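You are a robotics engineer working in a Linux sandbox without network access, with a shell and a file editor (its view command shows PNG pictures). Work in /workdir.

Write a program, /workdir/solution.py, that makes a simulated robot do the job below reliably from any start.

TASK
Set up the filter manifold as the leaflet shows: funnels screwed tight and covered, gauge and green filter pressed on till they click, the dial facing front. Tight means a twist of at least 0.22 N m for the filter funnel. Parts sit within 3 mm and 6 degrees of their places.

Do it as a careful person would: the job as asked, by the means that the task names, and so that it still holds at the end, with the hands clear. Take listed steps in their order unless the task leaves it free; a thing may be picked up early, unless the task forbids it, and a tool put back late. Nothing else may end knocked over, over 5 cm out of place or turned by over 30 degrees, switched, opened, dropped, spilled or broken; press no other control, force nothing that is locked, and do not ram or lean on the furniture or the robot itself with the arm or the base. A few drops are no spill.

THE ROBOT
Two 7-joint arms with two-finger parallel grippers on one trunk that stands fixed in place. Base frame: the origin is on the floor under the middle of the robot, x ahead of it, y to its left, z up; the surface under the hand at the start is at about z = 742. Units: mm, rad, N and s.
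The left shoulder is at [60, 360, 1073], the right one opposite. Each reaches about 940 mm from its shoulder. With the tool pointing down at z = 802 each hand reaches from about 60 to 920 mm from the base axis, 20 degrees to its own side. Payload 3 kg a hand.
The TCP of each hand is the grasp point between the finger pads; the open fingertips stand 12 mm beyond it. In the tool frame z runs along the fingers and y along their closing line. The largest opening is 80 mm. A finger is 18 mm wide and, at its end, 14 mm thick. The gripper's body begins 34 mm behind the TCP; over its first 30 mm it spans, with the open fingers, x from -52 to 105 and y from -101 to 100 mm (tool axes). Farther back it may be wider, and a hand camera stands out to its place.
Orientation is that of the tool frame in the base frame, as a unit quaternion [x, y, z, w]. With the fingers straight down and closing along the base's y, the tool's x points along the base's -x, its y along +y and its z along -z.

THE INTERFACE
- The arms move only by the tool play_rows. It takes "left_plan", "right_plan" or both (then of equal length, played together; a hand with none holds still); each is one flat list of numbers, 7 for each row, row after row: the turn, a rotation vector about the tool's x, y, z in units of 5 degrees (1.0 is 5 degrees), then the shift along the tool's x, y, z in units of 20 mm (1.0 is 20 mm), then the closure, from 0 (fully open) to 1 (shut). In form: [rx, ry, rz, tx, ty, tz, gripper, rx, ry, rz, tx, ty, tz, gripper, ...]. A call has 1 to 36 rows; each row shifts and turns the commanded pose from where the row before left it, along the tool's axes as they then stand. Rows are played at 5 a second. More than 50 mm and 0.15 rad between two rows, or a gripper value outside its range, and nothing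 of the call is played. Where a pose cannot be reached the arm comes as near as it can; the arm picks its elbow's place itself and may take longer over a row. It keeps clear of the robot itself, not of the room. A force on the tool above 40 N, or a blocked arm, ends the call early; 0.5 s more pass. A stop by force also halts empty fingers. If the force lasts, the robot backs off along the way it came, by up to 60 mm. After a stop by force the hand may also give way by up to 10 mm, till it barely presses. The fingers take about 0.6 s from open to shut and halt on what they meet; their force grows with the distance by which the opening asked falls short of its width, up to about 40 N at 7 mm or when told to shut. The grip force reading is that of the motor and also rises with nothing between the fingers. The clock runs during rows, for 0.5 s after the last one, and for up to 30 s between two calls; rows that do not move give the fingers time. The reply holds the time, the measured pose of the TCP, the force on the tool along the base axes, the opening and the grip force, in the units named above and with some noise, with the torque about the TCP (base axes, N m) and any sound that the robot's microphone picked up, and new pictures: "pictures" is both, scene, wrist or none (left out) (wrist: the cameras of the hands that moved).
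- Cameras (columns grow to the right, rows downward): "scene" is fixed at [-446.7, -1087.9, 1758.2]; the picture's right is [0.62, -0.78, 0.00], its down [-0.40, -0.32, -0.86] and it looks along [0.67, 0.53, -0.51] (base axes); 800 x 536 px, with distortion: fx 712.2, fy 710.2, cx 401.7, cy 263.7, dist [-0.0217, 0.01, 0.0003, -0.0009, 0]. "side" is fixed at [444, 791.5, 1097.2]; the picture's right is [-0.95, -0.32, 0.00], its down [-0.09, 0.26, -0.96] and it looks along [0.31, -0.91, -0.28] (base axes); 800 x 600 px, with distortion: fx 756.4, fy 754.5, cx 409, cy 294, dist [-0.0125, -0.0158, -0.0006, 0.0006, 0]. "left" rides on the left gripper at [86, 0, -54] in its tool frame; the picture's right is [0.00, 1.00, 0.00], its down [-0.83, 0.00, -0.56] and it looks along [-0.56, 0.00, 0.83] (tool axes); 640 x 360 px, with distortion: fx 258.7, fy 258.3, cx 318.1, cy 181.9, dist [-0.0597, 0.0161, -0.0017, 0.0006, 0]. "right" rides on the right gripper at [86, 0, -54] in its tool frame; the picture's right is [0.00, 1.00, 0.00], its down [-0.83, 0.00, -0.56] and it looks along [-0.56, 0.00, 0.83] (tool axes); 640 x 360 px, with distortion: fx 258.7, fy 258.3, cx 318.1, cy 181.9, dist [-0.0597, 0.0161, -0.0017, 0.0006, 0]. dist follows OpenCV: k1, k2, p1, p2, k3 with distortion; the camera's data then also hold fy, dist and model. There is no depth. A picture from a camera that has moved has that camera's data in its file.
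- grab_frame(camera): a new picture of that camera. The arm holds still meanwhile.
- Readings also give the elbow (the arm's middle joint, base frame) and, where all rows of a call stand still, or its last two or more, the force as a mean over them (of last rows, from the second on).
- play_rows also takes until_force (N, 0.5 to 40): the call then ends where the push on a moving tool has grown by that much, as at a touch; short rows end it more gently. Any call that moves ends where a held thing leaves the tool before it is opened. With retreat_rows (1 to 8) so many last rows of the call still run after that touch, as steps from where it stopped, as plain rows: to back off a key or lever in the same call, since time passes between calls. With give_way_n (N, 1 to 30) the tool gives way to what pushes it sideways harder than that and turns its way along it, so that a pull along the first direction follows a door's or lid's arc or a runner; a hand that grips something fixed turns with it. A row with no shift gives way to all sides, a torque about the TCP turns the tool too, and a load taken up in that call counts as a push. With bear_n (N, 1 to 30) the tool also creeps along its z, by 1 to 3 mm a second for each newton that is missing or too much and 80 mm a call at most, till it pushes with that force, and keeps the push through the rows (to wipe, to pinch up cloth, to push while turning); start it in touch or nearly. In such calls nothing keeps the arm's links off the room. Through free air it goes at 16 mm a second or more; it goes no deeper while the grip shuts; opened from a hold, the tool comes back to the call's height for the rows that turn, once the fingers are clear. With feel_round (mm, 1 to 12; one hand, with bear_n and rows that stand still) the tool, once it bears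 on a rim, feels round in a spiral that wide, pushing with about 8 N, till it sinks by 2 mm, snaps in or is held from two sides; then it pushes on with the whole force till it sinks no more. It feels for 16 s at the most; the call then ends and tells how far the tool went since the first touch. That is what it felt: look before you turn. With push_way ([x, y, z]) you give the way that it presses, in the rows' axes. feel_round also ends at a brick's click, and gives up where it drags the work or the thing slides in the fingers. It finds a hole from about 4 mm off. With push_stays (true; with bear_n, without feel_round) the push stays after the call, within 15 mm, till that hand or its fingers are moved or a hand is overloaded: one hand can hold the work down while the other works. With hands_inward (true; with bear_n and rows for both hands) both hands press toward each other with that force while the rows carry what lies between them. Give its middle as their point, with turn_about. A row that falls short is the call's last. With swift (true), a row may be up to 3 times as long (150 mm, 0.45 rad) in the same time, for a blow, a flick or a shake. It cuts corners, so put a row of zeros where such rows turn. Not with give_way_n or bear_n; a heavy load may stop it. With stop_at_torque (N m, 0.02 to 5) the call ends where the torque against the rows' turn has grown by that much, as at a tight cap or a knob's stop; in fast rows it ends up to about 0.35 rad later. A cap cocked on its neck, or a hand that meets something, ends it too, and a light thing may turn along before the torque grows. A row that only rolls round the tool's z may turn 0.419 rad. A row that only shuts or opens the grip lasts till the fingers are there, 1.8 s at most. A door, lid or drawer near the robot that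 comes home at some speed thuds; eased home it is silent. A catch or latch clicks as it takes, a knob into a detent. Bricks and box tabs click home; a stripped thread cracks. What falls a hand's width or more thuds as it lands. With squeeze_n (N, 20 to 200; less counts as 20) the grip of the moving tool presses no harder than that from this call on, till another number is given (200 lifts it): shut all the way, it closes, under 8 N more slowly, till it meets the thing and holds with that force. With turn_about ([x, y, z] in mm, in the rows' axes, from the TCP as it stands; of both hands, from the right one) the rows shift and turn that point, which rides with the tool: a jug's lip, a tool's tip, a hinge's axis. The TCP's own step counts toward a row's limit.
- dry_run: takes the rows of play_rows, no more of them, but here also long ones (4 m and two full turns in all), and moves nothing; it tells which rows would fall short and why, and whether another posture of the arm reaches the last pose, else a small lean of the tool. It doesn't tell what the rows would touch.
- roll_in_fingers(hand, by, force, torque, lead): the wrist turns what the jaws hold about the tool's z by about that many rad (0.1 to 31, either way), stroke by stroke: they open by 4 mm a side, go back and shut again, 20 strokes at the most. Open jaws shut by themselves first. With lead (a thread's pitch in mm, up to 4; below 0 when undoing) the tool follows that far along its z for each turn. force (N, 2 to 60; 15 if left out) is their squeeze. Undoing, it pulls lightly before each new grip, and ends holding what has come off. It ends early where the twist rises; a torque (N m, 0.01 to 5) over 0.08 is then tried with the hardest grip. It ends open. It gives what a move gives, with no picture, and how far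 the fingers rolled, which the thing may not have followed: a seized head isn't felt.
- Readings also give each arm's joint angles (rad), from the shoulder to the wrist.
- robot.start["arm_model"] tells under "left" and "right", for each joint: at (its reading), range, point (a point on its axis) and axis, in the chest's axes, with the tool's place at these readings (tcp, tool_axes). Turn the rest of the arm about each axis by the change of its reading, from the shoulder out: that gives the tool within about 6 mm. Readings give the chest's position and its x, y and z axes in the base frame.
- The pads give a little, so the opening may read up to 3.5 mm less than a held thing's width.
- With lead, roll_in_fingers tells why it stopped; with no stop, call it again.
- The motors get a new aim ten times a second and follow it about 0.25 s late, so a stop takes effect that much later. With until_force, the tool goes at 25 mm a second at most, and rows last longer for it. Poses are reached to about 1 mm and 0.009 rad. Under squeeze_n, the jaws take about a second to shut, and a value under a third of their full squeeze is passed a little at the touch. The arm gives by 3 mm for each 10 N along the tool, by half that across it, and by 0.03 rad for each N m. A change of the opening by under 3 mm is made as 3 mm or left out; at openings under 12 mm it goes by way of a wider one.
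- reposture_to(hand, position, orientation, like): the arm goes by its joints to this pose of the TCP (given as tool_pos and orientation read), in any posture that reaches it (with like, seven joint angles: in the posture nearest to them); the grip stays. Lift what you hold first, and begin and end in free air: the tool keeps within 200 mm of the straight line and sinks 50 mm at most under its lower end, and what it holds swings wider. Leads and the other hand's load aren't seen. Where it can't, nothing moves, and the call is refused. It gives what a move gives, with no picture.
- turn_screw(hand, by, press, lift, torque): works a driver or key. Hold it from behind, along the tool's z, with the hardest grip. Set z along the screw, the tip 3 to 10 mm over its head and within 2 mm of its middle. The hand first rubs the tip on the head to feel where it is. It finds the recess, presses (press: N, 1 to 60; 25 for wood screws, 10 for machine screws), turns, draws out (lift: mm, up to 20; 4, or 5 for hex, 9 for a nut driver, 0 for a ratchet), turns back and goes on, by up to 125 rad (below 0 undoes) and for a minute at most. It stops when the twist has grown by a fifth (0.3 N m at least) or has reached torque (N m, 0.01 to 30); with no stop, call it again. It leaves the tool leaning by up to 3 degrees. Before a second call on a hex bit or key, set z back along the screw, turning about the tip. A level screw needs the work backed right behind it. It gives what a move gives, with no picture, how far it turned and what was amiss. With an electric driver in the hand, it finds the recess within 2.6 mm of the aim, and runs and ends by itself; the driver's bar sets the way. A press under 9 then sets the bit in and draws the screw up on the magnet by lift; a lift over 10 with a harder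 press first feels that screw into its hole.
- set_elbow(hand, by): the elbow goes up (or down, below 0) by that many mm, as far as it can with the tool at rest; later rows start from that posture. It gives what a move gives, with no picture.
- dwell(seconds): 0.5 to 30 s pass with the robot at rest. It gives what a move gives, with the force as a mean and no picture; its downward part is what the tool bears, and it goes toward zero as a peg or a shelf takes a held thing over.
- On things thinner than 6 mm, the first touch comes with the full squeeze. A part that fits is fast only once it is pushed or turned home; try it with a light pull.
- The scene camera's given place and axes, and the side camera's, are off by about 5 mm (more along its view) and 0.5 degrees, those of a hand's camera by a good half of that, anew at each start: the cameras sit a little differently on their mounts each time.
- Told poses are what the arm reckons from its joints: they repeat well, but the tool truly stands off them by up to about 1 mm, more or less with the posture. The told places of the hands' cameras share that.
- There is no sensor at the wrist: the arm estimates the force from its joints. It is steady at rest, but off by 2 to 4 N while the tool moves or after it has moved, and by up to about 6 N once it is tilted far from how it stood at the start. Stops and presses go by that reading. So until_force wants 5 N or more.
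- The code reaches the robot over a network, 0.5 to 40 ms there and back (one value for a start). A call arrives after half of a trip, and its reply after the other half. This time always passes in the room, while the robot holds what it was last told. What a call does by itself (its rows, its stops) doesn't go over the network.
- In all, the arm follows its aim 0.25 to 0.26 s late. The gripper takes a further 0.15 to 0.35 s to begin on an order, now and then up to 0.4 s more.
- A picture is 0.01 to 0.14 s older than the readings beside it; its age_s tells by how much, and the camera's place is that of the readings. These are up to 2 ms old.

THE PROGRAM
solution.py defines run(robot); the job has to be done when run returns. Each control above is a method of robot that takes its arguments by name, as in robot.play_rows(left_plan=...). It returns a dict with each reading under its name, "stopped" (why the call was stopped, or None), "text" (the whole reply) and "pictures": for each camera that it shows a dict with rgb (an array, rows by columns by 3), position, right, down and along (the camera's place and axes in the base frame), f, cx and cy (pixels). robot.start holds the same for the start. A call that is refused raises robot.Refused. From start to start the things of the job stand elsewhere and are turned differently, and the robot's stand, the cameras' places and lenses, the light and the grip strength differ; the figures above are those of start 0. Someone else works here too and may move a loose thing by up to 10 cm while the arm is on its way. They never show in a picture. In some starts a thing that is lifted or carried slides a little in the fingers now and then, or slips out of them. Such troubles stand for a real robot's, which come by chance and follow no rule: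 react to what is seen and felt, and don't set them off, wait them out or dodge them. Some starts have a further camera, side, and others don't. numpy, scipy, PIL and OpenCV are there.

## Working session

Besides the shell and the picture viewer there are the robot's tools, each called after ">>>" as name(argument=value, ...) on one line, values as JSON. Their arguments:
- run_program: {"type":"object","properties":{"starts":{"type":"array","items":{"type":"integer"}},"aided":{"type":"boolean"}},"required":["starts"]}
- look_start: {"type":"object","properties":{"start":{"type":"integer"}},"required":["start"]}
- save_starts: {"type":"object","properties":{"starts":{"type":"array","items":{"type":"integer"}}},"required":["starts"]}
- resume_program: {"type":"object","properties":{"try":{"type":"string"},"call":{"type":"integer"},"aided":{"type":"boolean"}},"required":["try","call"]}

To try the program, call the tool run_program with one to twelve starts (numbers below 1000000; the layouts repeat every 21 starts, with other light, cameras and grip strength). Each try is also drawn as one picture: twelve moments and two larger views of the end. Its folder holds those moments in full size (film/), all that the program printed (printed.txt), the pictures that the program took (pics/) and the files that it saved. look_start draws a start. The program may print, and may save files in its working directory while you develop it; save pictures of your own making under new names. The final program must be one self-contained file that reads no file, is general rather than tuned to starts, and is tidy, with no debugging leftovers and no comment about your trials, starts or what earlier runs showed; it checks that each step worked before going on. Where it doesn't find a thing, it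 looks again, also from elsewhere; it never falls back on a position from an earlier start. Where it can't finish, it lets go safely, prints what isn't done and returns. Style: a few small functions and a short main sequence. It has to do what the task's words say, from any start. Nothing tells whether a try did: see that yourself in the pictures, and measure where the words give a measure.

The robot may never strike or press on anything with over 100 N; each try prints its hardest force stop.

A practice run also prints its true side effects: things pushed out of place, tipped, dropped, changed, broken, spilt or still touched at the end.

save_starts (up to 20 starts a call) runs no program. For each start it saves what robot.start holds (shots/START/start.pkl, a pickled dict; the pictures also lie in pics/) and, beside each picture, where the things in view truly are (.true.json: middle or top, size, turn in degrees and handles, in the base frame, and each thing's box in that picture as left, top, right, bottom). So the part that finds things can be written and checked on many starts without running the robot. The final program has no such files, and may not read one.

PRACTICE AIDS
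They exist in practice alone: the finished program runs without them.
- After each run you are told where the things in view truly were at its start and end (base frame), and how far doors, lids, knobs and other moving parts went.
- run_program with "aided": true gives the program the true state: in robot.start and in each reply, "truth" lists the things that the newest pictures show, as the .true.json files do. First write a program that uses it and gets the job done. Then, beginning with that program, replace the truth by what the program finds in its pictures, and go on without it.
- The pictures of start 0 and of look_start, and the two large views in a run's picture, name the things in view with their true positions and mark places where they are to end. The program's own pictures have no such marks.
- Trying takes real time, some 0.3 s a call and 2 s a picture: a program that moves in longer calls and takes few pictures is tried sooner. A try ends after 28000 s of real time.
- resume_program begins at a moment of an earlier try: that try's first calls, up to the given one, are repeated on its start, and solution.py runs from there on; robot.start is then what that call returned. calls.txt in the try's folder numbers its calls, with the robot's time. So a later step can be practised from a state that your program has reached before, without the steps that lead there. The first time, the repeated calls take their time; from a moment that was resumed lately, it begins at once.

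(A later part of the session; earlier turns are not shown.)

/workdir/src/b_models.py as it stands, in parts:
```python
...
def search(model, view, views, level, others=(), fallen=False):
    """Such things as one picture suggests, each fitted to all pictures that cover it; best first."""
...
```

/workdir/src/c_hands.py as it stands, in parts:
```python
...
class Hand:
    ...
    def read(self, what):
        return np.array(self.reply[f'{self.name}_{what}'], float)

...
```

>>> run_program(starts=[120,121,122,123,124,125], aided=true)

```text
start 120: the program ran to its end; ended at 429 s after 145 calls; force stops 0; side effects: none; picture: runs/020_start120/film.png
truly, at the start (base frame, mm): membrane support middle [647.0, 302.0, 753.0], turned -88.0 degrees; funnel cover middle [669.0, -455.0, 753.0], turned -88.0 degrees; membrane support middle [747.0, 306.0, 753.0], turned -88.0 degrees; funnel cover middle [769.0, -451.0, 753.0], turned -88.0 degrees; membrane support middle [847.0, 310.0, 753.0], turned -88.0 degrees; funnel cover middle [869.0, -448.0, 753.0], turned -88.0 degrees; filter funnel middle [665.0, -345.0, 779.0], turned -88.0 degrees; filter funnel middle [765.0, -341.0, 779.0], turned -88.0 degrees; filter funnel middle [865.0, -338.0, 779.0], turned -88.0 degrees; vacuum gauge middle [686.0, 199.0, 772.0], turned -88.0 degrees; pump guard filter middle [816.0, 204.0, 763.0], turned -88.0 degrees; green plug middle [590.0, 426.0, 742.0], turned 3.0 degrees; white plug middle [625.0, 428.0, 742.0], turned 3.0 degrees; membrane tray middle [749.0, 251.0, 745.0], turned -88.0 degrees; red plug middle [658.0, 430.0, 742.0], turned 3.0 degrees; yellow plug middle [689.0, 431.0, 742.0], turned 3.0 degrees
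truly, at the end (base frame, mm): membrane support middle [828.0, 9.0, 822.0], turned -79.0 degrees; funnel cover middle [669.0, -455.0, 753.0], turned -88.0 degrees; membrane support middle [900.0, -77.0, 748.0], turned -79.0 degrees; funnel cover middle [769.0, -451.0, 753.0], turned -88.0 degrees; membrane support middle [832.0, -72.0, 822.0], turned -114.0 degrees; funnel cover middle [869.0, -448.0, 753.0], turned -88.0 degrees; filter funnel middle [665.0, -345.0, 779.0], turned -88.0 degrees; filter funnel middle [765.0, -341.0, 779.0], turned -88.0 degrees; filter funnel middle [865.0, -338.0, 779.0], turned -88.0 degrees; vacuum gauge middle [824.0, 80.0, 825.0], turned -87.0 degrees; pump guard filter middle [840.0, -224.0, 815.0], turned -50.0 degrees; white plug middle [625.0, 428.0, 742.0], turned 3.0 degrees; red plug middle [658.0, 430.0, 742.0], turned 3.0 degrees; yellow plug middle [689.0, 431.0, 742.0], turned 3.0 degrees; green plug middle [590.0, 426.0, 742.0], turned 3.0 degrees; bench fermenter middle [758.0, 598.0, 817.0], turned -87.0 degrees
Looking again: the membrane support slipped out of the fingers.
Not done: the membrane support at -81.5 mm from the middle of the manifold.
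Not done: the filter funnel at 81.5 mm from the middle of the manifold.
Not done: the filter funnel at 0 mm from the middle of the manifold.
Not done: the filter funnel at -81.5 mm from the middle of the manifold.
Not done: the funnel cover at 81.5 mm from the middle of the manifold.
Not done: the funnel cover at 0 mm from the middle of the manifold.
Not done: the funnel cover at -81.5 mm from the middle of the manifold.

start 121: the program ran to its end; ended at 1229 s after 427 calls; force stops 0; side effects: none; picture: runs/020_start121/film.png
truly, at the start (base frame, mm): membrane support middle [611.0, 296.0, 761.0], turned -93.0 degrees; funnel cover middle [663.0, -459.0, 761.0], turned -89.0 degrees; membrane support middle [711.0, 291.0, 761.0], turned -93.0 degrees; funnel cover middle [763.0, -457.0, 761.0], turned -89.0 degrees; membrane support middle [811.0, 286.0, 761.0], turned -93.0 degrees; funnel cover middle [863.0, -454.0, 761.0], turned -89.0 degrees; filter funnel middle [661.0, -349.0, 787.0], turned -89.0 degrees; filter funnel middle [761.0, -347.0, 787.0], turned -89.0 degrees; filter funnel middle [861.0, -344.0, 787.0], turned -89.0 degrees; vacuum gauge middle [641.0, 189.0, 780.0], turned -93.0 degrees; pump guard filter middle [771.0, 183.0, 771.0], turned -93.0 degrees; green plug middle [588.0, 420.0, 750.0], turned 1.0 degrees; membrane tray middle [709.0, 236.0, 753.0], turned -93.0 degrees; white plug middle [623.0, 421.0, 750.0], turned 1.0 degrees; red plug middle [656.0, 421.0, 750.0], turned 1.0 degrees; yellow plug middle [687.0, 422.0, 750.0], turned 1.0 degrees
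truly, at the end (base frame, mm): membrane support middle [814.0, -7.0, 830.0], turned -152.0 degrees; funnel cover middle [814.0, -7.0, 910.0], turned -72.0 degrees; membrane support middle [816.0, -170.0, 830.0], turned -151.0 degrees; funnel cover middle [816.0, -88.0, 910.0], turned -73.0 degrees; membrane support middle [814.0, -88.0, 830.0], turned -106.0 degrees; funnel cover middle [817.0, -170.0, 910.0], turned -70.0 degrees; filter funnel middle [813.0, -6.0, 863.0], turned -49.0 degrees; filter funnel middle [815.0, -88.0, 863.0], turned -2.0 degrees; filter funnel middle [816.0, -170.0, 863.0], turned 8.0 degrees; vacuum gauge middle [812.0, 64.0, 832.0], turned -89.0 degrees; pump guard filter middle [817.0, -240.0, 823.0], turned 67.0 degrees; red plug middle [656.0, 421.0, 750.0], turned 1.0 degrees; white plug middle [623.0, 421.0, 750.0], turned 1.0 degrees; bench fermenter middle [760.0, 587.0, 825.0], turned -89.0 degrees; yellow plug middle [687.0, 422.0, 750.0], turned 1.0 degrees; green plug middle [588.0, 420.0, 750.0], turned 1.0 degrees
Looking again: the green filter slipped out of the fingers.
Looking again: the green filter slipped out of the fingers.
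Looking again: the membrane support is not where it was.
Looking again: the manifold is not where it was.
Looking again: the funnel cover slipped out of the fingers.

start 122: the program ran to its end; ended at 1838 s after 590 calls; force stops 0; side effects: none; picture: runs/020_start122/film.png
truly, at the start (base frame, mm): membrane support middle [632.0, 292.0, 749.0], turned -89.0 degrees; funnel cover middle [648.0, -453.0, 750.0], turned -90.0 degrees; membrane support middle [732.0, 294.0, 749.0], turned -89.0 degrees; funnel cover middle [748.0, -452.0, 750.0], turned -90.0 degrees; membrane support middle [832.0, 296.0, 749.0], turned -89.0 degrees; funnel cover middle [848.0, -452.0, 750.0], turned -90.0 degrees; filter funnel middle [648.0, -343.0, 775.0], turned -90.0 degrees; filter funnel middle [748.0, -342.0, 775.0], turned -90.0 degrees; filter funnel middle [848.0, -342.0, 775.0], turned -90.0 degrees; vacuum gauge middle [669.0, 188.0, 769.0], turned -89.0 degrees; pump guard filter middle [799.0, 190.0, 759.0], turned -89.0 degrees; green plug middle [589.0, 427.0, 739.0], turned 0.0 degrees; filter manifold middle [807.0, -82.0, 776.0], turned -90.0 degrees; white plug middle [625.0, 427.0, 739.0], turned 0.0 degrees; red plug middle [658.0, 427.0, 739.0], turned 0.0 degrees; membrane tray middle [733.0, 239.0, 742.0], turned -89.0 degrees
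truly, at the end (base frame, mm): membrane support middle [806.0, 0.0, 818.0], turned -130.0 degrees; funnel cover middle [806.0, 0.0, 899.0], turned -115.0 degrees; membrane support middle [801.0, -165.0, 818.0], turned 87.0 degrees; funnel cover middle [803.0, -164.0, 899.0], turned -7.0 degrees; membrane support middle [803.0, -83.0, 818.0], turned -106.0 degrees; funnel cover middle [804.0, -82.0, 899.0], turned -81.0 degrees; filter funnel middle [802.0, -165.0, 851.0], turned 179.0 degrees; filter funnel middle [806.0, -1.0, 851.0], turned -30.0 degrees; filter funnel middle [804.0, -83.0, 851.0], turned 19.0 degrees; vacuum gauge middle [808.0, 69.0, 821.0], turned -91.0 degrees; pump guard filter middle [800.0, -235.0, 812.0], turned -60.0 degrees; white plug middle [625.0, 427.0, 739.0], turned 0.0 degrees; red plug middle [658.0, 427.0, 739.0], turned 0.0 degrees; yellow plug middle [688.0, 427.0, 739.0], turned 0.0 degrees; green plug middle [589.0, 427.0, 739.0], turned 0.0 degrees; bench fermenter middle [765.0, 591.0, 814.0], turned -90.0 degrees
Looking again: the membrane support slipped out of the fingers.
Looking again: the membrane support slipped out of the fingers.
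Looking again: the filter funnel slipped out of the fingers.
Looking again: the funnel cover slipped out of the fingers.
Looking again: the funnel cover slipped out of the fingers.
Looking again: the right hand did not get to [807.  -0. 928.].
Looking again: the right hand did not get to [807.  -1. 928.].
Looking again: the right hand did not get to [806.  -1. 927.].
Looking again: the right hand did not get to [806.  -0. 928.].
Looking again: the funnel cover slipped out of the fingers.
Looking again: the right hand did not get to [807.  -1. 928.].
Looking again: the funnel cover is not where it was.

start 123: the program ran to its end; ended at 1665 s after 535 calls; force stops 0; side effects: none; picture: runs/020_start123/film.png
truly, at the start (base frame, mm): membrane support middle [637.0, 272.0, 753.0], turned -93.0 degrees; funnel cover middle [635.0, -482.0, 754.0], turned -92.0 degrees; membrane support middle [737.0, 267.0, 753.0], turned -93.0 degrees; funnel cover middle [735.0, -485.0, 754.0], turned -92.0 degrees; membrane support middle [837.0, 262.0, 753.0], turned -93.0 degrees; funnel cover middle [835.0, -488.0, 754.0], turned -92.0 degrees; filter funnel middle [638.0, -372.0, 779.0], turned -92.0 degrees; filter funnel middle [738.0, -375.0, 779.0], turned -92.0 degrees; filter funnel middle [838.0, -378.0, 779.0], turned -92.0 degrees; vacuum gauge middle [666.0, 166.0, 773.0], turned -93.0 degrees; pump guard filter middle [796.0, 159.0, 763.0], turned -93.0 degrees; green plug middle [607.0, 400.0, 743.0], turned -2.0 degrees; white plug middle [642.0, 399.0, 743.0], turned -2.0 degrees; membrane tray middle [734.0, 212.0, 746.0], turned -93.0 degrees; red plug middle [675.0, 397.0, 743.0], turned -2.0 degrees; filter manifold middle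 [806.0, -117.0, 780.0], turned -92.0 degrees
truly, at the end (base frame, mm): membrane support middle [810.0, -35.0, 822.0], turned -89.0 degrees; funnel cover middle [805.0, -118.0, 903.0], turned -76.0 degrees; membrane support middle [805.0, -117.0, 822.0], turned -90.0 degrees; funnel cover middle [799.0, -199.0, 903.0], turned 172.0 degrees; membrane support middle [799.0, -198.0, 822.0], turned -94.0 degrees; funnel cover middle [810.0, -35.0, 903.0], turned -71.0 degrees; filter funnel middle [800.0, -199.0, 855.0], turned 59.0 degrees; filter funnel middle [810.0, -35.0, 855.0], turned -31.0 degrees; filter funnel middle [805.0, -117.0, 855.0], turned 29.0 degrees; vacuum gauge middle [815.0, 35.0, 825.0], turned -94.0 degrees; pump guard filter middle [795.0, -269.0, 815.0], turned -59.0 degrees; bench fermenter middle [788.0, 557.0, 818.0], turned -92.0 degrees; white plug middle [642.0, 399.0, 743.0], turned -2.0 degrees; green plug middle [607.0, 400.0, 743.0], turned -2.0 degrees; red plug middle [675.0, 397.0, 743.0], turned -2.0 degrees; yellow plug middle [706.0, 396.0, 743.0], turned -2.0 degrees
Looking again: the vacuum gauge slipped out of the fingers.
Looking again: no vacuum gauge could be taken.
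Looking again: the green filter slipped out of the fingers.
Looking again: the filter funnel slipped out of the fingers.
Looking again: the filter funnel is not where it was.
Looking again: no filter funnel could be taken.
Looking again: the filter funnel slipped out of the fingers.
Looking again: the filter funnel slipped out of the fingers.
Looking again: the filter funnel slipped out of the fingers.
Looking again: the funnel cover is not where it was.

start 124: the program ran to its end; ended at 1589 s after 403 calls; force stops 0; side effects: vm support0 on the floor; picture: runs/020_start124/film.png
truly, at the start (base frame, mm): membrane support middle [645.0, 291.0, 749.0], turned -92.0 degrees; funnel cover middle [662.0, -466.0, 749.0], turned -89.0 degrees; membrane support middle [745.0, 288.0, 749.0], turned -92.0 degrees; funnel cover middle [762.0, -465.0, 749.0], turned -89.0 degrees; membrane support middle [845.0, 286.0, 749.0], turned -92.0 degrees; funnel cover middle [862.0, -464.0, 749.0], turned -89.0 degrees; filter funnel middle [661.0, -356.0, 775.0], turned -89.0 degrees; filter funnel middle [761.0, -355.0, 775.0], turned -89.0 degrees; filter funnel middle [861.0, -354.0, 775.0], turned -89.0 degrees; vacuum gauge middle [677.0, 185.0, 768.0], turned -92.0 degrees; pump guard filter middle [807.0, 182.0, 759.0], turned -92.0 degrees; filter manifold middle [818.0, -94.0, 776.0], turned -89.0 degrees; green plug middle [596.0, 413.0, 738.0], turned 1.0 degrees; white plug middle [631.0, 414.0, 738.0], turned 1.0 degrees; red plug middle [664.0, 414.0, 738.0], turned 1.0 degrees; funnel tray middle [762.0, -410.0, 738.0], turned -89.0 degrees
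truly, at the end (base frame, mm): membrane support middle [313.0, 918.0, 11.0], turned 88.0 degrees; funnel cover middle [662.0, -466.0, 749.0], turned -89.0 degrees; membrane support middle [818.0, -93.0, 818.0], turned 152.0 degrees; funnel cover middle [762.0, -465.0, 749.0], turned -89.0 degrees; membrane support middle [816.0, -12.0, 818.0], turned -86.0 degrees; funnel cover middle [862.0, -464.0, 749.0], turned -89.0 degrees; filter funnel middle [661.0, -356.0, 775.0], turned -89.0 degrees; filter funnel middle [761.0, -355.0, 775.0], turned -89.0 degrees; filter funnel middle [861.0, -354.0, 775.0], turned -89.0 degrees; vacuum gauge middle [815.0, 59.0, 820.0], turned -89.0 degrees; pump guard filter middle [820.0, -245.0, 811.0], turned -60.0 degrees; white plug middle [631.0, 414.0, 738.0], turned 1.0 degrees; red plug middle [664.0, 414.0, 738.0], turned 1.0 degrees; bench fermenter middle [770.0, 578.0, 813.0], turned -89.0 degrees; green plug middle [596.0, 413.0, 738.0], turned 1.0 degrees; yellow plug middle [695.0, 415.0, 738.0], turned 1.0 degrees
Looking again: the membrane support slipped out of the fingers.
Looking again: the membrane support slipped out of the fingers.
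Looking again: the membrane support is not where it was.
Looking again: the membrane support is not where it was.
Looking again: the membrane support slipped out of the fingers.
Looking again: the membrane support is not where it was.
Looking again: the membrane support slipped out of the fingers.
Looking again: no membrane support could be taken.
Not done: the membrane support at -81.5 mm from the middle of the manifold.
Not done: the filter funnel at 81.5 mm from the middle of the manifold.
Not done: the filter funnel at 0 mm from the middle of the manifold.
Not done: the filter funnel at -81.5 mm from the middle of the manifold.
Not done: the funnel cover at 81.5 mm from the middle of the manifold.
Not done: the funnel cover at 0 mm from the middle of the manifold.
Not done: the funnel cover at -81.5 mm from the middle of the manifold.

start 125: the program ran to its end; ended at 1888 s after 593 calls; force stops 0; side effects: vm lid1 was dropped, not set down; vm funnel1 was dropped, not set down; picture: runs/020_start125/film.png
truly, at the start (base frame, mm): membrane support middle [667.0, 272.0, 762.0], turned -91.0 degrees; funnel cover middle [656.0, -468.0, 763.0], turned -91.0 degrees; membrane support middle [767.0, 270.0, 762.0], turned -91.0 degrees; funnel cover middle [756.0, -470.0, 763.0], turned -91.0 degrees; membrane support middle [867.0, 269.0, 762.0], turned -91.0 degrees; funnel cover middle [856.0, -471.0, 763.0], turned -91.0 degrees; filter funnel middle [657.0, -358.0, 788.0], turned -91.0 degrees; filter funnel middle [757.0, -360.0, 788.0], turned -91.0 degrees; filter funnel middle [857.0, -361.0, 788.0], turned -91.0 degrees; vacuum gauge middle [701.0, 166.0, 782.0], turned -91.0 degrees; pump guard filter middle [831.0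, 164.0, 772.0], turned -91.0 degrees; filter manifold middle [821.0, -101.0, 789.0], turned -91.0 degrees; membrane tray middle [766.0, 215.0, 755.0], turned -91.0 degrees; green plug middle [613.0, 413.0, 752.0], turned -1.0 degrees; funnel tray middle [756.0, -415.0, 751.0], turned -91.0 degrees; white plug middle [649.0, 412.0, 752.0], turned -1.0 degrees
truly, at the end (base frame, mm): membrane support middle [822.0, -21.0, 831.0], turned -173.0 degrees; funnel cover middle [823.0, -21.0, 912.0], turned -67.0 degrees; membrane support middle [819.0, -184.0, 831.0], turned -42.0 degrees; funnel cover middle [820.0, -184.0, 912.0], turned 86.0 degrees; membrane support middle [821.0, -102.0, 831.0], turned -139.0 degrees; funnel cover middle [822.0, -102.0, 912.0], turned -77.0 degrees; filter funnel middle [822.0, -20.0, 864.0], turned -27.0 degrees; filter funnel middle [820.0, -184.0, 864.0], turned 106.0 degrees; filter funnel middle [821.0, -102.0, 864.0], turned 17.0 degrees; vacuum gauge middle [823.0, 50.0, 834.0], turned -91.0 degrees; pump guard filter middle [819.0, -254.0, 824.0], turned -46.0 degrees; white plug middle [649.0, 412.0, 752.0], turned -1.0 degrees; green plug middle [613.0, 413.0, 752.0], turned -1.0 degrees; red plug middle [682.0, 412.0, 752.0], turned -1.0 degrees; yellow plug middle [712.0, 411.0, 752.0], turned -1.0 degrees; bench fermenter middle [792.0, 573.0, 827.0], turned -91.0 degrees
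Looking again: the membrane support slipped out of the fingers.
Looking again: the membrane support slipped out of the fingers.
Looking again: the membrane support slipped out of the fingers.
Looking again: the right hand did not get to [736.  38. 841.].
Looking again: the filter funnel is not where it was.
Looking again: no filter funnel could be taken.
Looking again: the filter funnel slipped out of the fingers.
Looking again: the funnel cover is not where it was.
Looking again: the funnel cover slipped out of the fingers.
Looking again: the right hand did not get to [ 774. -185.  766.].
Looking again: the right hand did not get to [ 772. -185.  767.].
Looking again: the funnel cover is not where it was.
Looking again: the right hand did not get to [ 772. -185.  767.].
Looking again: the funnel cover is not where it was.
Looking again: the right hand did not get to [636. -71. 786.].
```

```bash
cd /workdir && cat > dev/story.py <<'E'
import re,sys
L=open(f'/workdir/runs/{sys.argv[1].replace("_","_start")}/trace.txt').read().split('\n'); lo,hi=map(int,sys.argv[2:4]) if len(sys.argv)>2 else (0,9999)
def short(l):
    l=re.sub(r"stopped in row (\d+) \(\w+ hand\): the (\w+ \w+).*?['\"]\]",r"S\1 \2]",l); l=re.sub(r'\w+ hand out of reach, approached as far as the arm can: row \d+','REACH',l)
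    l=re.sub(r' t \d+\.\d| Tz \S+| moved .*','',l); l=re.sub(r'(\d{2,})\.\d?(?=[ ,\]])',r'\1',l); return re.sub(r' +',' ',l.replace(',',''))[:190]
n=0;rev=[];odd=False
for i,l in enumerate(L):
    if l[:1].isdigit(): n=int(l.split()[0])
    if not lo<=n<=hi: continue
    if l.startswith('## review'): rev.append(l.split(' at ')[1].split(']')[0])
    if 'SETBACK' in l:
        print(short(L[i-2] if 'FORCED' in L[i-3] else L[i-1])); print('  !!',l[11:]); odd=True
    elif l.startswith('## survey') and n>20 and 'manifold' not in l and l.split(' at ')[1].split(']')[0] not in rev: print(n,short(l))
    elif l.startswith('## plan') and float(l.split()[5])>18: print(n,short(l))
    elif re.search('leant|blocked|its limit|thud|crack|reach',l) and 'SETBACK' not in L[i+1]+L[i+2]: print(short(l))
E
for r in 120 121 122; do echo == $r; python3 dev/story.py 020_$r; done
```

```text
== 120
58 ## plan membrane support left 19 -5/30/0 > 3/30/0 None
110 install.hover r [834 -153 888] 28/10/0 F [1.2 0.3 0.8] o 46 j0.0 ['heard: thud']
  !! the membrane support slipped out of the fingers
144 ## survey funnel s 1.14 at [ 865 -336 775] tilt 0 ERR [ 0.2 1.6 -3.1] tilt 0
== 121
22 ## survey support s 1.13 at [611 295 760] tilt 0 ERR [ 0.3 -0.4 -0.1] tilt 0
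22 ## survey support s 1.10 at [811 285 760] tilt 0 ERR [ 0.4 -0.2 -0.1] tilt 0
22 ## survey cover s 1.07 at [ 762 -457 760] tilt 0 ERR [-0.4 -0.7 -0.3] tilt 0
22 ## survey cover s 1.06 at [ 862 -456 760] tilt 0 ERR [-0.5 -2. -0.3] tilt 0
22 ## survey gauge s 1.03 at [641 188 779] tilt 0 yaw -2.7 ERR [ 0.6 -0.1 -0.5] tilt 0 yaw -3.0
22 ## survey funnel s 0.95 at [ 861 -345 784] tilt 0 ERR [ 0.1 -1.9 -2.7] tilt 0
57 install.hover r [817 -237 877] 46/10/0 F [-1.0 0.6 0.1] o 56 j-0.0 ['heard: thud']
  !! the green filter slipped out of the fingers
69 ## survey support s 1.14 at [611 295 761] tilt 0 ERR [ 0.4 -0.3 0.7] tilt 0
69 ## survey support s 1.09 at [810 285 761] tilt 0 ERR [-0.1 -0.1 0.7] tilt 0
69 ## survey cover s 0.98 at [ 762 -458 761] tilt 0 ERR [-1. -1. 0.4] tilt 0
69 ## survey cover s 1.01 at [ 862 -456 760] tilt 0 ERR [-0.9 -2.3 -0.1] tilt 0
69 ## survey funnel s 0.90 at [ 860 -346 784] tilt 0 ERR [-0.2 -2.5 -2.7] tilt 0
69 ## survey funnel s 0.96 at [ 660 -349 786] tilt 0 ERR [-0.2 -0.7 -0.5] tilt 0
69 ## survey filter s 0.81 at [ 773 -240 768] tilt 0 ERR [-1.1 -1.9 1.1] tilt 0
75 install.hover r [818 -239 876] 46/10/0 F [-1.0 -0.9 -0.8] o 56 j-0.0 
  !! the green filter slipped out of the fingers
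87 ## survey funnel s 1.02 at [ 760 -347 786] tilt 0 ERR [-0.1 -0.9 -0.2] tilt 0
87 ## survey support s 1.12 at [611 295 761] tilt 0 ERR [ 0.3 -0.3 0.3] tilt 0
87 ## survey support s 1.08 at [811 286 761] tilt 0 ERR [-0. -0. 0.3] tilt 0
87 ## survey cover s 1.00 at [ 762 -458 761] tilt 0 ERR [-0.9 -1. 0.1] tilt 0
87 ## survey cover s 1.04 at [ 862 -456 760] tilt 0 ERR [-0.2 -2.2 -0.9] tilt 0
87 ## survey filter s 1.09 at [ 638 -156 760] tilt 136 ERR [-0.5 -1.1 -2.1] tilt 136
87 ## plan green filter right 60 -75/-56/2 > 12/35/0 [631 -61 741]
## refind support s 0.49 at [620 -50 746] tilt 2 ERR [ 1.4 4.1 -9.1] tilt 49
  !! the membrane support is not where it was
174 ## survey funnel s 1.02 at [ 761 -347 786] tilt 0 ERR [ 0.1 -0.9 -0.1] tilt 0
174 ## survey cover s 1.00 at [ 762 -458 760] tilt 0 ERR [-0.6 -1. -0.1] tilt 0
174 ## survey cover s 0.96 at [ 862 -456 760] tilt 0 ERR [-0.1 -2.3 -0.6] tilt 0
174 ## survey support s 0.75 at [618 -55 754] tilt 50 ERR [-0.7 -0.9 -1.5] tilt 49
## refind_manifold manifold s 0.42 at [815 -86 787 ] tilt 0 yaw 1.5 ERR [-0.3 -0. -1. ] tilt 0 yaw 2.0
  !! the manifold is not where it was
207 ## survey cover s 1.01 at [ 862 -456 760] tilt 0 ERR [-0.5 -2.4 -0.7] tilt 0
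207 ## survey funnel s 0.93 at [631 -61 781] tilt 0 ERR [-0. -0.4 -1.5] tilt 0
391 install.hover r [786 -171 967] 6/15/0 F [-1.8 0.5 -0.8] o 24 j0.0 ['heard: thud']
  !! the funnel cover slipped out of the fingers
403 ## survey cover s 1.07 at [ 740 -176 754] tilt 0 ERR [ 0.7 -1.4 -2.2] tilt 0
== 122
85 install.hover r [778 -83 888] 25/10/0 F [-0.6 -0.7 -0.9] o 46 j0.1 ['heard: thud']
  !! the membrane support slipped out of the fingers
97 ## survey funnel s 1.12 at [ 849 -342 774] tilt 0 ERR [ 1. -0.4 -0.7] tilt 0
97 ## survey support s 1.00 at [831 293 747] tilt 0 ERR [-0.5 -2.2 -1.6] tilt 0
97 ## survey cover s 1.05 at [ 849 -452 749] tilt 0 ERR [ 1.1 -0.4 -0.2] tilt 0
97 ## survey cover s 0.94 at [ 748 -452 749] tilt 0 ERR [ 0.9 -0.6 -0.1] tilt 0
97 ## survey support s 0.74 at [ 696 -123 746] tilt 178 ERR [-1. -1.6 1.8] tilt 180
120 ## plan membrane support right 99 120/-53/-1 > 15/35/0 [621 -52 731]
129 ## plan membrane support right 31 15/-35/0 > 20/55/0 None
135 install.hover r [777 -164 883] 20/55/0 F [-0.6 -3.3 0.8] o 46 j1.1 ['heard: thud']
  !! the membrane support slipped out of the fingers
147 ## survey funnel s 1.04 at [ 748 -342 776] tilt 0 ERR [ 0.7 -0.4 1.6] tilt 0
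147 ## survey cover s 1.12 at [ 648 -452 750 ] tilt 0 ERR [0.7 0.3 0. ] tilt 0
147 ## survey cover s 1.09 at [ 848 -452 750] tilt 0 ERR [ 0.6 -0.3 0.5] tilt 0
147 ## survey cover s 1.02 at [ 748 -452 750] tilt 0 ERR [ 0.6 -0.5 0.2] tilt 0
147 ## survey support s 0.77 at [ 700 -177 747 ] tilt 178 ERR [-0.8 -0.8 2. ] tilt 180
147 ## plan membrane support right 100 115/-53/-1 > 15/35/0 [620 -54 733 ]
156 ## plan membrane support right 31 15/-35/1 > 55/55/0 None
174 install.hover r [806 -2.5 942] 70/25/0 F [0.8 -1.4 0.7] o 66 j0.3 
  !! the filter funnel slipped out of the fingers
186 ## survey funnel s 1.09 at [ 849 -342 774] tilt 0 ERR [ 1.1 -0.5 -0.8] tilt 0
186 ## survey cover s 1.14 at [ 848 -452 750] tilt 0 ERR [ 0.2 -0.4 0.6] tilt 0
186 ## survey cover s 1.04 at [ 748 -452 750 ] tilt 0 ERR [ 0.5 -0.6 -0. ] tilt 0
186 ## survey funnel s 0.95 at [705 -27 773 ] tilt 180 ERR [-0.8 -2.1 2. ] tilt 180
290 ## plan filter funnel right 89 120/-55/0 > 15/35/0 [620 -50 732]
299 ## plan filter funnel right 28 14/-24/0 > 15/55/0 [620 -50 732]
363 install.hover r [803 -0.1 955] 14/20/0 F [-1.0 -1.6 -1.9] o 24 j1.0 
  !! the funnel cover slipped out of the fingers
375 ## survey cover s 1.11 at [ 849 -452 749] tilt 0 ERR [ 1. -0.2 -0.4] tilt 0
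375 ## survey cover s 0.61 at [ 888 -418 744] tilt 135 ERR [40 33 -5.5] tilt 0
381 install.hover r [801 -2.5 954] 14/20/0 F [1.0 -2.0 -0.2] o 24 j0.4 ['heard: thud']
  !! the funnel cover slipped out of the fingers
393 ## survey cover s 1.12 at [ 848 -452 750] tilt 0 ERR [ 0.1 -0.2 0.6] tilt 0
393 ## survey cover s 0.98 at [638 76 747 ] tilt 0 ERR [-0.3 -2. 1. ] tilt 0
393 ## survey cover s 0.73 at [ 887 -421 745] tilt 136 ERR [39 30 -4.9] tilt 0
400 install.hover r [807 0.2 943] 14/21/0 F [2.5 -3.3 14] o 16 j0.4 
  !! the right hand did not get to [807.  -0. 928.]
401 let_go.set_down r [614 -48 768] 14/20/0 F [1.0 -2.1 -0.6] o 16 j0.5 
  !! the right hand did not get to [620. -47. 774.]
414 ## survey cover s 1.09 at [ 848 -452 750] tilt 0 ERR [ 0.5 -0.3 0.3] tilt 0
414 ## survey cover s 0.98 at [617 -49 748] tilt 0 ERR [-0.9 -2.2 2.8] tilt 0
414 ## survey cover s 0.74 at [865 302 749] tilt 134 ERR [ 61 306 -153] tilt 14
421 install.hover r [806 0.3 943] 14/21/0 F [0.4 -3.3 15] o 16 j0.4 
  !! the right hand did not get to [807.  -1. 928.]
422 let_go.set_down r [616 -47 767] 14/20/0 F [1.4 -2.2 -0.6] o 16 j0.6 
  !! the right hand did not get to [620. -47. 774.]
435 ## survey cover s 1.11 at [ 849 -452 749] tilt 0 ERR [ 1. -0.3 -0.2] tilt 0
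435 ## survey cover s 1.01 at [619 -48 749 ] tilt 0 ERR [-0.8 -1.4 3. ] tilt 0
435 ## survey cover s 0.70 at [ 887 -423 745] tilt 136 ERR [39 28 -4.2] tilt 0
442 install.hover r [806 -0.1 943] 13/21/0 F [1.2 -1.9 15] o 16 j0.4 
  !! the right hand did not get to [806.  -1. 927.]
443 let_go.set_down r [615 -48 767] 13/20/0 F [-0.4 -2.3 -0.3] o 16 j0.6 
  !! the right hand did not get to [619. -48. 774.]
456 ## survey cover s 1.13 at [ 848 -452 750] tilt 0 ERR [ 0.4 -0.2 0.5] tilt 0
456 ## survey cover s 0.99 at [617 -49 748] tilt 0 ERR [-0.4 -1.4 2.9] tilt 0
456 ## survey cover s 0.77 at [867 304 749 ] tilt 134 ERR [ 63 307 -154 ] tilt 14
463 install.hover r [807 -0.6 944] 13/21/0 F [1.5 -2.9 16] o 16 j0.5 
  !! the right hand did not get to [806.  -0. 928.]
464 let_go.set_down r [615 -48 768] 13/20/0 F [1.1 -2.3 -0.5] o 16 j0.7 
  !! the right hand did not get to [620. -47. 774.]
477 ## survey cover s 1.09 at [ 849 -452 750] tilt 0 ERR [ 1.1 -0.1 0.2] tilt 0
477 ## survey cover s 1.01 at [621 -47 749] tilt 0 ERR [-1. -1.1 3.1] tilt 0
477 ## survey cover s 0.74 at [866 315 749] tilt 134 ERR [ 62 318 -153] tilt 13
483 install.hover r [803 -1.9 955] 14/20/0 F [-0.1 -1.8 -0.6] o 24 j0.5 ['heard: thud']
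  !! the funnel cover slipped out of the fingers
495 ## survey cover s 1.10 at [ 848 -452 750] tilt 0 ERR [ 0.6 -0.4 0.1] tilt 0
495 ## survey cover s 0.71 at [653 11 750] tilt 137 ERR [-1.1 -3.8 3.7] tilt 139
495 ## survey cover s 0.69 at [ 886 -419 746] tilt 136 ERR [38 32 -3.6] tilt 0
502 install.hover r [806 -0.6 944] 13/20/0 F [2.4 -1.9 15] o 16 j0.6 
  !! the right hand did not get to [807.  -1. 928.]
503 let_go.set_down r [614 -78 769] 13/20/0 F [1.2 -2.5 0.3] o 16 j0.6 
  !! the right hand did not get to [619. -77. 775.]
516 ## survey cover s 0.87 at [617 -81 748] tilt 0 ERR [-0.2 -2.1 2.1] tilt 0
516 ## survey cover s 0.73 at [654 11 750] tilt 137 ERR [-0.8 -3.9 3.6] tilt 139
516 ## survey cover s 0.94 at [802 -3.6 903] tilt 15 ERR [-1.2 -0.6 0.1] tilt 13
516 ## plan funnel cover right 23 46/20/0 > 13/35/0 None
540 ## plan funnel cover left 70 -103/-53/9 > -16/35/0 [619 -47 732]
542 ## plan funnel cover left 75 -99/-45/5 > -16/35/0 [619 -47 732]
551 ## plan funnel cover right 19 -17/-30/0 > 14/30/0 [619 -47 732]
## refind cover s 0.06 at [612 -35 757] tilt 56 ERR [10 18 11] tilt 0
  !! the funnel cover is not where it was
564 ## survey cover s 0.67 at [601 -55 747] tilt 0 ERR [-0.6 -1.8 1.5] tilt 0
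```

```bash
cd /workdir && for r in 123 124 125; do echo == $r; python3 dev/story.py 020_$r; done
```

```text
== 123
18 install.hover l [784 33 885] -2/20/0 F [-0.3 -0.5 1.2] o 51 j0.3 ['heard: thud']
  !! the vacuum gauge slipped out of the fingers
29 ## survey funnel s 1.23 at [ 638 -373 779] tilt 0 ERR [ 0.9 -1. 0.1] tilt 0
29 ## survey support s 1.11 at [636 272 752] tilt 0 ERR [-0.1 0.7 -0.7] tilt 0
29 ## survey support s 1.10 at [736 267 752] tilt 0 ERR [-0.3 0.2 -0.8] tilt 0
29 ## survey support s 1.08 at [836 261 752 ] tilt 0 ERR [-0.6 -0.2 -1. ] tilt 0
29 ## survey cover s 0.85 at [ 734 -486 742] tilt 179 ERR [ -0.4 -1.7 -11] tilt 0
29 ## survey filter s 0.70 at [796 158 763] tilt 0 ERR [ 0. -0.1 0.9] tilt 0
29 ## survey gauge s 1.15 at [ 731 -166 752] tilt 73 yaw 31 ERR [ 1.5 -1.4 -1.8] tilt 74 yaw 31.0
32 approach.rake r [666 -154 761] -2/35/0 F [4.3 2.3 6.1] o 0.0 j0.8 
  !! no vacuum gauge could be taken
54 ## survey support s 1.12 at [636 272 752] tilt 0 ERR [-0.2 0.6 -0.2] tilt 0
54 ## survey support s 1.06 at [737 267 751] tilt 0 ERR [-0. 0.3 -1.1] tilt 0
54 ## survey support s 1.09 at [836 261 752] tilt 0 ERR [-0.5 -0.1 -0.9] tilt 0
54 ## survey filter s 0.88 at [796 159 763] tilt 0 ERR [-0. 0. 0.9] tilt 0
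54 ## plan vacuum gauge right 22 120/-54/0 > 88/20/0 [624 -81 733]
98 install.hover r [800 -268 868] 43/10/0 F [0.5 1.7 1.5] o 56 j-0.2 ['heard: thud']
  !! the green filter slipped out of the fingers
110 ## survey funnel s 1.12 at [ 638 -372 779] tilt 0 ERR [ 0.9 -0.9 0.8] tilt 0
110 ## survey support s 1.12 at [636 272 752] tilt 0 ERR [-0.1 0.6 -0.2] tilt 0
110 ## survey support s 1.09 at [736 267 752] tilt 0 ERR [-0.4 0.1 -0.2] tilt 0
110 ## survey support s 1.06 at [836 261 752] tilt 0 ERR [-0.7 -0.2 -0.4] tilt 0
110 ## survey cover s 0.99 at [ 834 -490 755 ] tilt 0 ERR [-0.9 -2.3 1. ] tilt 0
110 ## survey cover s 0.84 at [ 734 -486 742] tilt 178 ERR [ -0.5 -1.2 -11] tilt 0
110 ## survey filter s 0.84 at [ 751 -269 761] tilt 0 ERR [ 0.3 -1.9 2.5] tilt 0
202 install.hover r [810 -38 945] 68/25/0 F [-1.1 2.1 0.9] o 66 j-0.1 
  !! the filter funnel slipped out of the fingers
214 ## survey funnel s 1.19 at [780 -43 855] tilt 41 ERR [ 0.3 0.2 -1.2] tilt 41
## refind funnel s 0.07 at [781 -43 856] tilt 43 ERR [ 1.8 0.5 -0.4] tilt 41
  !! the filter funnel is not where it was
226 ## survey cover s 1.06 at [ 634 -482 754] tilt 0 ERR [ 0.6 -1.1 0.4] tilt 0
226 ## survey funnel s 0.86 at [651 590 781] tilt 51 ERR [-128 634 -75] tilt 41
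338 install r [805 -117 956] 107/25/0 F [-0.1 0.2 -1.3] o 64 j-0.1 
  !! no filter funnel could be taken
349 ## survey cover s 1.05 at [ 634 -482 754] tilt 0 ERR [ 0.5 -1.3 0.2] tilt 0
349 ## survey cover s 1.03 at [ 834 -489 754] tilt 0 ERR [ 0.1 -2. 0.6] tilt 0
349 ## survey funnel s 0.99 at [675 16 761] tilt 85 ERR [ 0.6 -0.1 -2.7] tilt 86
356 install.hover r [801 -201 942] 106/30/0 F [-0.8 1.7 -1.2] o 65 j-0.3 
  !! the filter funnel slipped out of the fingers
368 ## survey cover s 1.08 at [ 634 -482 754] tilt 0 ERR [ 0.6 -1.2 0.3] tilt 0
368 ## survey funnel s 1.19 at [ 691 -217 763] tilt 86 ERR [ 0.8 -1.6 -0.6] tilt 86
374 install.hover r [802 -203 941] 101/30/0 F [1.1 1.1 0.0] o 65 j-0.5 
  !! the filter funnel slipped out of the fingers
386 ## survey cover s 1.04 at [ 634 -482 754] tilt 0 ERR [ 0.4 -1.2 0.5] tilt 0
386 ## survey funnel s 1.23 at [ 548 -146 762] tilt 84 ERR [ 0.8 -0.9 -1.7] tilt 86
392 install.hover r [774 -198 943] 106/30/0 F [2.0 2.9 1.1] o 65 j-0.2 ['heard: thud']
  !! the filter funnel slipped out of the fingers
404 ## survey cover s 1.08 at [ 634 -482 754] tilt 0 ERR [ 0.4 -1.1 0.4] tilt 0
404 ## survey funnel s 1.25 at [ 731 -194 775] tilt 0 ERR [ 0.7 -2. 0.1] tilt 0
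482 ## plan funnel cover right 111 55/-35/1 > 11/35/0 [621 -89 735]
491 ## plan funnel cover right 56 11/-30/0 > 11/35/0 [621 -89 735]
## refind cover s 0.42 at [635 -83 769] tilt 107 ERR [-12 -0.5 19] tilt 0
  !! the funnel cover is not where it was
503 ## survey cover s 0.80 at [649 -84 746] tilt 0 ERR [ 1.3 -1. -3.2] tilt 0
== 124
63 install.hover l [816 -12 884] -59/30/0 F [0.8 -0.6 -0.5] o 46 j0.0 
  !! the membrane support slipped out of the fingers
96 ## survey support s 1.11 at [845 284 749] tilt 0 ERR [ 0. -1.8 0.3] tilt 0
96 ## survey support s 1.10 at [745 287 749] tilt 0 ERR [ 0.3 -0.8 0.3] tilt 0
113 install.hover r [760 -13 886] 31/20/0 F [-0.1 0.7 0.5] o 46 j0.2 ['heard: thud']
  !! the membrane support slipped out of the fingers
147 ## survey support s 1.10 at [845 284 748] tilt 0 ERR [ 0.2 -1.6 -0.2] tilt 0
147 ## survey support s 0.63 at [ 469 -253 748] tilt 47 ERR [-261 -245 4.9] tilt 0
## refind support s 0.22 at [732 -7.6 744] tilt 14 ERR [1.6 0.4 0.9] tilt 0
  !! the membrane support is not where it was
182 ## survey support s 1.12 at [845 284 749] tilt 0 ERR [-0. -1.4 0.1] tilt 0
182 ## survey cover s 1.14 at [ 862 -463 748] tilt 0 ERR [ 0.4 0.5 -0.1] tilt 0
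## refind support s 0.37 at [737 -10 739] tilt 16 ERR [ 6.7 -2.2 -4.4] tilt 0
  !! the membrane support is not where it was
240 ## survey funnel s 1.10 at [ 861 -353 773] tilt 0 ERR [ 0.9 0.3 -1.9] tilt 0
240 ## survey support s 1.03 at [730 -9.1 744] tilt 0 ERR [-0.2 -1.1 0.9] tilt 0
246 install.hover r [761 -96 887] 11/10/0 F [-1.5 0.9 1.7] o 46 j0.1 ['heard: thud']
  !! the membrane support slipped out of the fingers
280 ## survey cover s 1.12 at [ 863 -463 748] tilt 0 ERR [ 1.1 0.6 -0.9] tilt 0
280 ## survey cover s 1.01 at [ 762 -464 748] tilt 0 ERR [ 0.8 0.3 -0.8] tilt 0
280 ## survey support s 0.66 at [ 471 -255 748] tilt 47 ERR [-287 -165 4.5] tilt 49
## refind support s 0.17 at [ 463 -266 745] tilt 48 ERR [-294 -176 1.1] tilt 49
  !! the membrane support is not where it was
314 ## survey funnel s 1.12 at [ 661 -356 774] tilt 0 ERR [ 0.3 -0. -0.8] tilt 0
314 ## plan membrane support right 66 -171/-16/11 > -54/-55/0 [631 -66 731]
315 ## plan membrane support right 40 1/24/-10 > 31/55/0 None
317 ## plan membrane support right 62 8/31/-11 > 16/35/0 [631 -66 731]
323 set_down r [630 -66 777] 16/35/0 F [0.9 0.3 2.5] o 28 j0.9 ['S12 held thing]
  !! the membrane support slipped out of the fingers
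368 install r [817 -93 901] 11/10/0 F [0.6 0.4 1.7] o 50 j0.3 
  !! no membrane support could be taken
401 ## survey cover s 1.10 at [ 762 -464 748 ] tilt 0 ERR [ 0.7 0.1 -1. ] tilt 0
== 125
72 install.hover r [821 -21 898] 29/20/0 F [0.8 0.4 1.6] o 46 j0.2 ['heard: thud']
  !! the membrane support slipped out of the fingers
84 ## survey funnel s 1.12 at [ 757 -360 788] tilt 0 ERR [ 0.3 -0.7 0.5] tilt 0
84 ## survey funnel s 1.02 at [ 856 -363 786] tilt 0 ERR [-0.3 -2. -1.3] tilt 0
84 ## survey support s 1.11 at [766 269 761] tilt 0 ERR [-0.3 -0.7 -0.5] tilt 0
84 ## survey support s 1.08 at [866 267 761] tilt 0 ERR [-0.6 -1.5 -0.7] tilt 0
84 ## survey cover s 1.00 at [ 855 -472 762] tilt 0 ERR [-0.8 -1.9 -0.9] tilt 0
84 ## survey cover s 0.93 at [ 654 -468 762] tilt 0 ERR [-1.3 -0.6 -0.3] tilt 0
84 ## survey support s 0.96 at [636 -2.6 757] tilt 51 ERR [-1.2 -0.6 -0.5] tilt 49
84 ## survey cover s 0.83 at [ 754 -470 750] tilt 179 ERR [ -1.6 -0.7 -12] tilt 0
84 ## plan membrane support left 19 -5/10/0 > -21/10/0 [637 -83 743]
101 install.hover r [795 -22 897] 54/25/0 F [1.8 0.4 1.4] o 46 j-0.1 ['heard: thud']
  !! the membrane support slipped out of the fingers
113 ## survey support s 1.07 at [866 267 761 ] tilt 0 ERR [-0.3 -1.1 -1. ] tilt 0
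113 ## survey cover s 1.01 at [ 855 -472 762 ] tilt 0 ERR [-1. -1.8 -1. ] tilt 0
113 ## survey support s 0.86 at [736 38 755] tilt 179 ERR [-0.1 -1.7 -1.2] tilt 180
113 ## survey cover s 0.85 at [ 754 -470 750] tilt 179 ERR [ -1.6 -0.6 -12] tilt 0
142 install.hover r [765 -99 898] 14/9/0 F [-0.3 -0.5 0.0] o 46 j0.1 ['heard: thud']
  !! the membrane support slipped out of the fingers
165 ## survey cover s 0.98 at [ 855 -472 761] tilt 0 ERR [-0.7 -1.8 -1.9] tilt 0
165 ## survey cover s 0.93 at [ 754 -470 750] tilt 179 ERR [ -1.1 -0.7 -12] tilt 0
165 ## plan membrane support right 24 45/34/-1 > 14/-15/0 [637 -67 743]
186 ## plan membrane support right 101 140/-54/-2 > 14/35/0 [637 -66 743]
187 pick.approach r [804 -73 915] 34/-2/-1 F [3.1 1.0 1.7] o 39 j0.4 ['REACH (row 6: the arm is stretched; short by 5.0 mm and 0.087 rad)']
  !! the right hand did not get to [736.  38. 841.]
188 sweep.park r [802 -73 936] 34/-2/-1 F [1.9 1.8 1.7] o 39 j0.4 ['REACH (row 1: the arm is stretched; short by 11 mm and 0.0 rad)']
190 sweep l [671 115 993] 0/-8/0 F [1.2 0.0 -0.7] o 79 j0.5 ['REACH (row 11: the arm would meet the other arm; short by 22 mm and 0']
195 sweep r [801 -74 957] 34/-2/0 F [1.5 -0.1 1.9] o 79 j0.4 ['REACH (row 2: the arm is stretched; short by 21 mm and 0.0 rad)']
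198 ## survey funnel s 1.16 at [ 756 -360 789 ] tilt 0 ERR [-0.6 -0.5 1. ] tilt 0
198 ## survey funnel s 1.02 at [ 856 -362 786] tilt 0 ERR [-0.5 -1.8 -1.1] tilt 0
198 ## survey cover s 1.00 at [ 856 -473 760] tilt 0 ERR [ 0. -2.1 -2.6] tilt 0
198 ## survey cover s 0.65 at [ 655 -468 755] tilt 146 ERR [-0.9 -0.7 -7.9] tilt 0
198 ## plan membrane support left 102 -150/-55/-1 > -16/35/0 [636 -67 744 ]
208 ## plan membrane support right 25 -16/-39/0 > 19/50/0 None
210 ## plan membrane support right 26 -16/-40/5 > 19/50/0 None
## refind funnel s 0.00 at [ 650 -370 788] tilt 1 ERR [-42 25 0.2] tilt 0
  !! the filter funnel is not where it was
235 ## survey cover s 1.01 at [ 855 -473 761 ] tilt 0 ERR [-0.6 -2. -2. ] tilt 0
235 ## survey funnel s 1.15 at [ 692 -397 787] tilt 0 ERR [-0.6 -1. -0.5] tilt 0
235 ## survey funnel s 0.69 at [652 610 786] tilt 54 ERR [-104 970 -1.3] tilt 0
235 ## survey cover s 0.93 at [ 654 -468 762] tilt 0 ERR [-1.2 -0.9 -0.8] tilt 0
235 ## survey cover s 0.66 at [901 304 759] tilt 138 ERR [ 45 775 -3.9] tilt 0
335 install r [820 -102 965] 93/25/0 F [0.2 -0.8 -0.5] o 65 j-0.1 
  !! no filter funnel could be taken
357 ## survey cover s 0.95 at [ 755 -470 750] tilt 178 ERR [ -1. -0.8 -12] tilt 0
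363 install.hover r [792 -185 953] 104/25/0 F [3.0 0.4 1.8] o 66 j-0.3 ['heard: thud']
  !! the filter funnel slipped out of the fingers
375 ## survey cover s 0.99 at [ 855 -472 762] tilt 0 ERR [-0.9 -1.7 -0.6] tilt 0
375 ## survey funnel s 1.23 at [ 743 -183 783] tilt 0 ERR [ 0.2 -1.2 -0.4] tilt 0
451 ## plan funnel cover right 111 66/-36/1 > 14/35/0 [636 -69 744 ]
460 ## plan funnel cover right 59 14/-30/0 > 14/35/0 [636 -69 744 ]
## refind cover s 0.48 at [641 -80 765 ] tilt 114 ERR [-7.3 3.1 6. ] tilt 0
  !! the funnel cover is not where it was
472 ## survey cover s 0.65 at [648 -84 757] tilt 0 ERR [-0.6 -0.8 -1.8] tilt 0
478 install.hover r [819 -185 967] 4/5/0 F [1.8 3.4 0.0] o 24 j0.1 ['heard: thud']
  !! the funnel cover slipped out of the fingers
490 ## survey cover s 0.98 at [ 771 -186 758] tilt 0 ERR [-0.5 -1.2 -0.7] tilt 0
490 ## plan funnel cover right 61 -9/35/0 > 4/35/0 None
493 pick r [771 -185 783] -9/35/0 F [-1.0 0.8 -0.6] o 40 j0.5 ["S5 force on]
  !! the right hand did not get to [ 774. -185.  766.]
504 ## plan funnel cover right 87 161/-50/0 > -61/-50/0 [635 -71 743]
507 pick r [769 -184 799] 160/-51/-1 F [-1.3 0.5 2.2] o 40 j0.2 ["S3 force on]
  !! the right hand did not get to [ 772. -185.  767.]
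518 ## survey cover s 1.07 at [ 771 -186 757] tilt 0 ERR [-0.2 -1.2 -1.5] tilt 0
518 ## plan funnel cover right 95 171/-40/0 > -46/-40/0 [636 -71 742]
## refind cover s 0.04 at [ 771 -185 757] tilt 0 ERR [-0.4 -0. -1.5] tilt 0
  !! the funnel cover is not where it was
530 ## survey cover s 0.87 at [ 771 -186 757] tilt 0 ERR [-0.4 -1.1 -1.3] tilt 0
530 ## plan funnel cover right 114 165/-55/0 > -61/-55/0 [635 -71 743 ]
533 pick r [768 -183 777] 165/-55/0 F [1.4 0.3 0.7] o 40 j0.2 ["S8 force on]
  !! the right hand did not get to [ 772. -185.  767.]
544 ## plan funnel cover right 121 170/-40/0 > -46/-40/0 [635 -71 743]
## refind cover s 0.09 at [ 772 -192 758] tilt 1 ERR [ 0.1 -7.3 -0.9] tilt 0
  !! the funnel cover is not where it was
556 ## survey cover s 0.68 at [ 771 -186 757] tilt 0 ERR [-0.4 -1.1 -1.3] tilt 0
556 ## plan funnel cover right 138 160/-55/0 > -61/-55/0 [636 -71 742]
562 set_down r [722 -140 944] 80/-55/0 F [0.7 1.4 -1.4] o 16 j0.5 ['REACH (row 18: the arm is stretched; short by 2.0 mm and 0.052 rad)']
  !! the right hand did not get to [636. -71. 786.]
563 let_go.set_down r [722 -140 945] 80/-55/0 F [4.3 -0.5 -1.5] o 16 j0.6 ['REACH (row 2: the arm is stretched; short by 5.0 mm and 0.105 rad)']
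  !! the right hand did not get to [636. -71. 786.]
565 release.jaws r [721 -140 914] 80/-55/0 F [4.2 2.4 -1.3] o 28 j0.5 ['heard: thud']
576 ## survey cover s 0.77 at [ 724 -126 757] tilt 0 ERR [ 0.1 -1.1 -1.5] tilt 0
```

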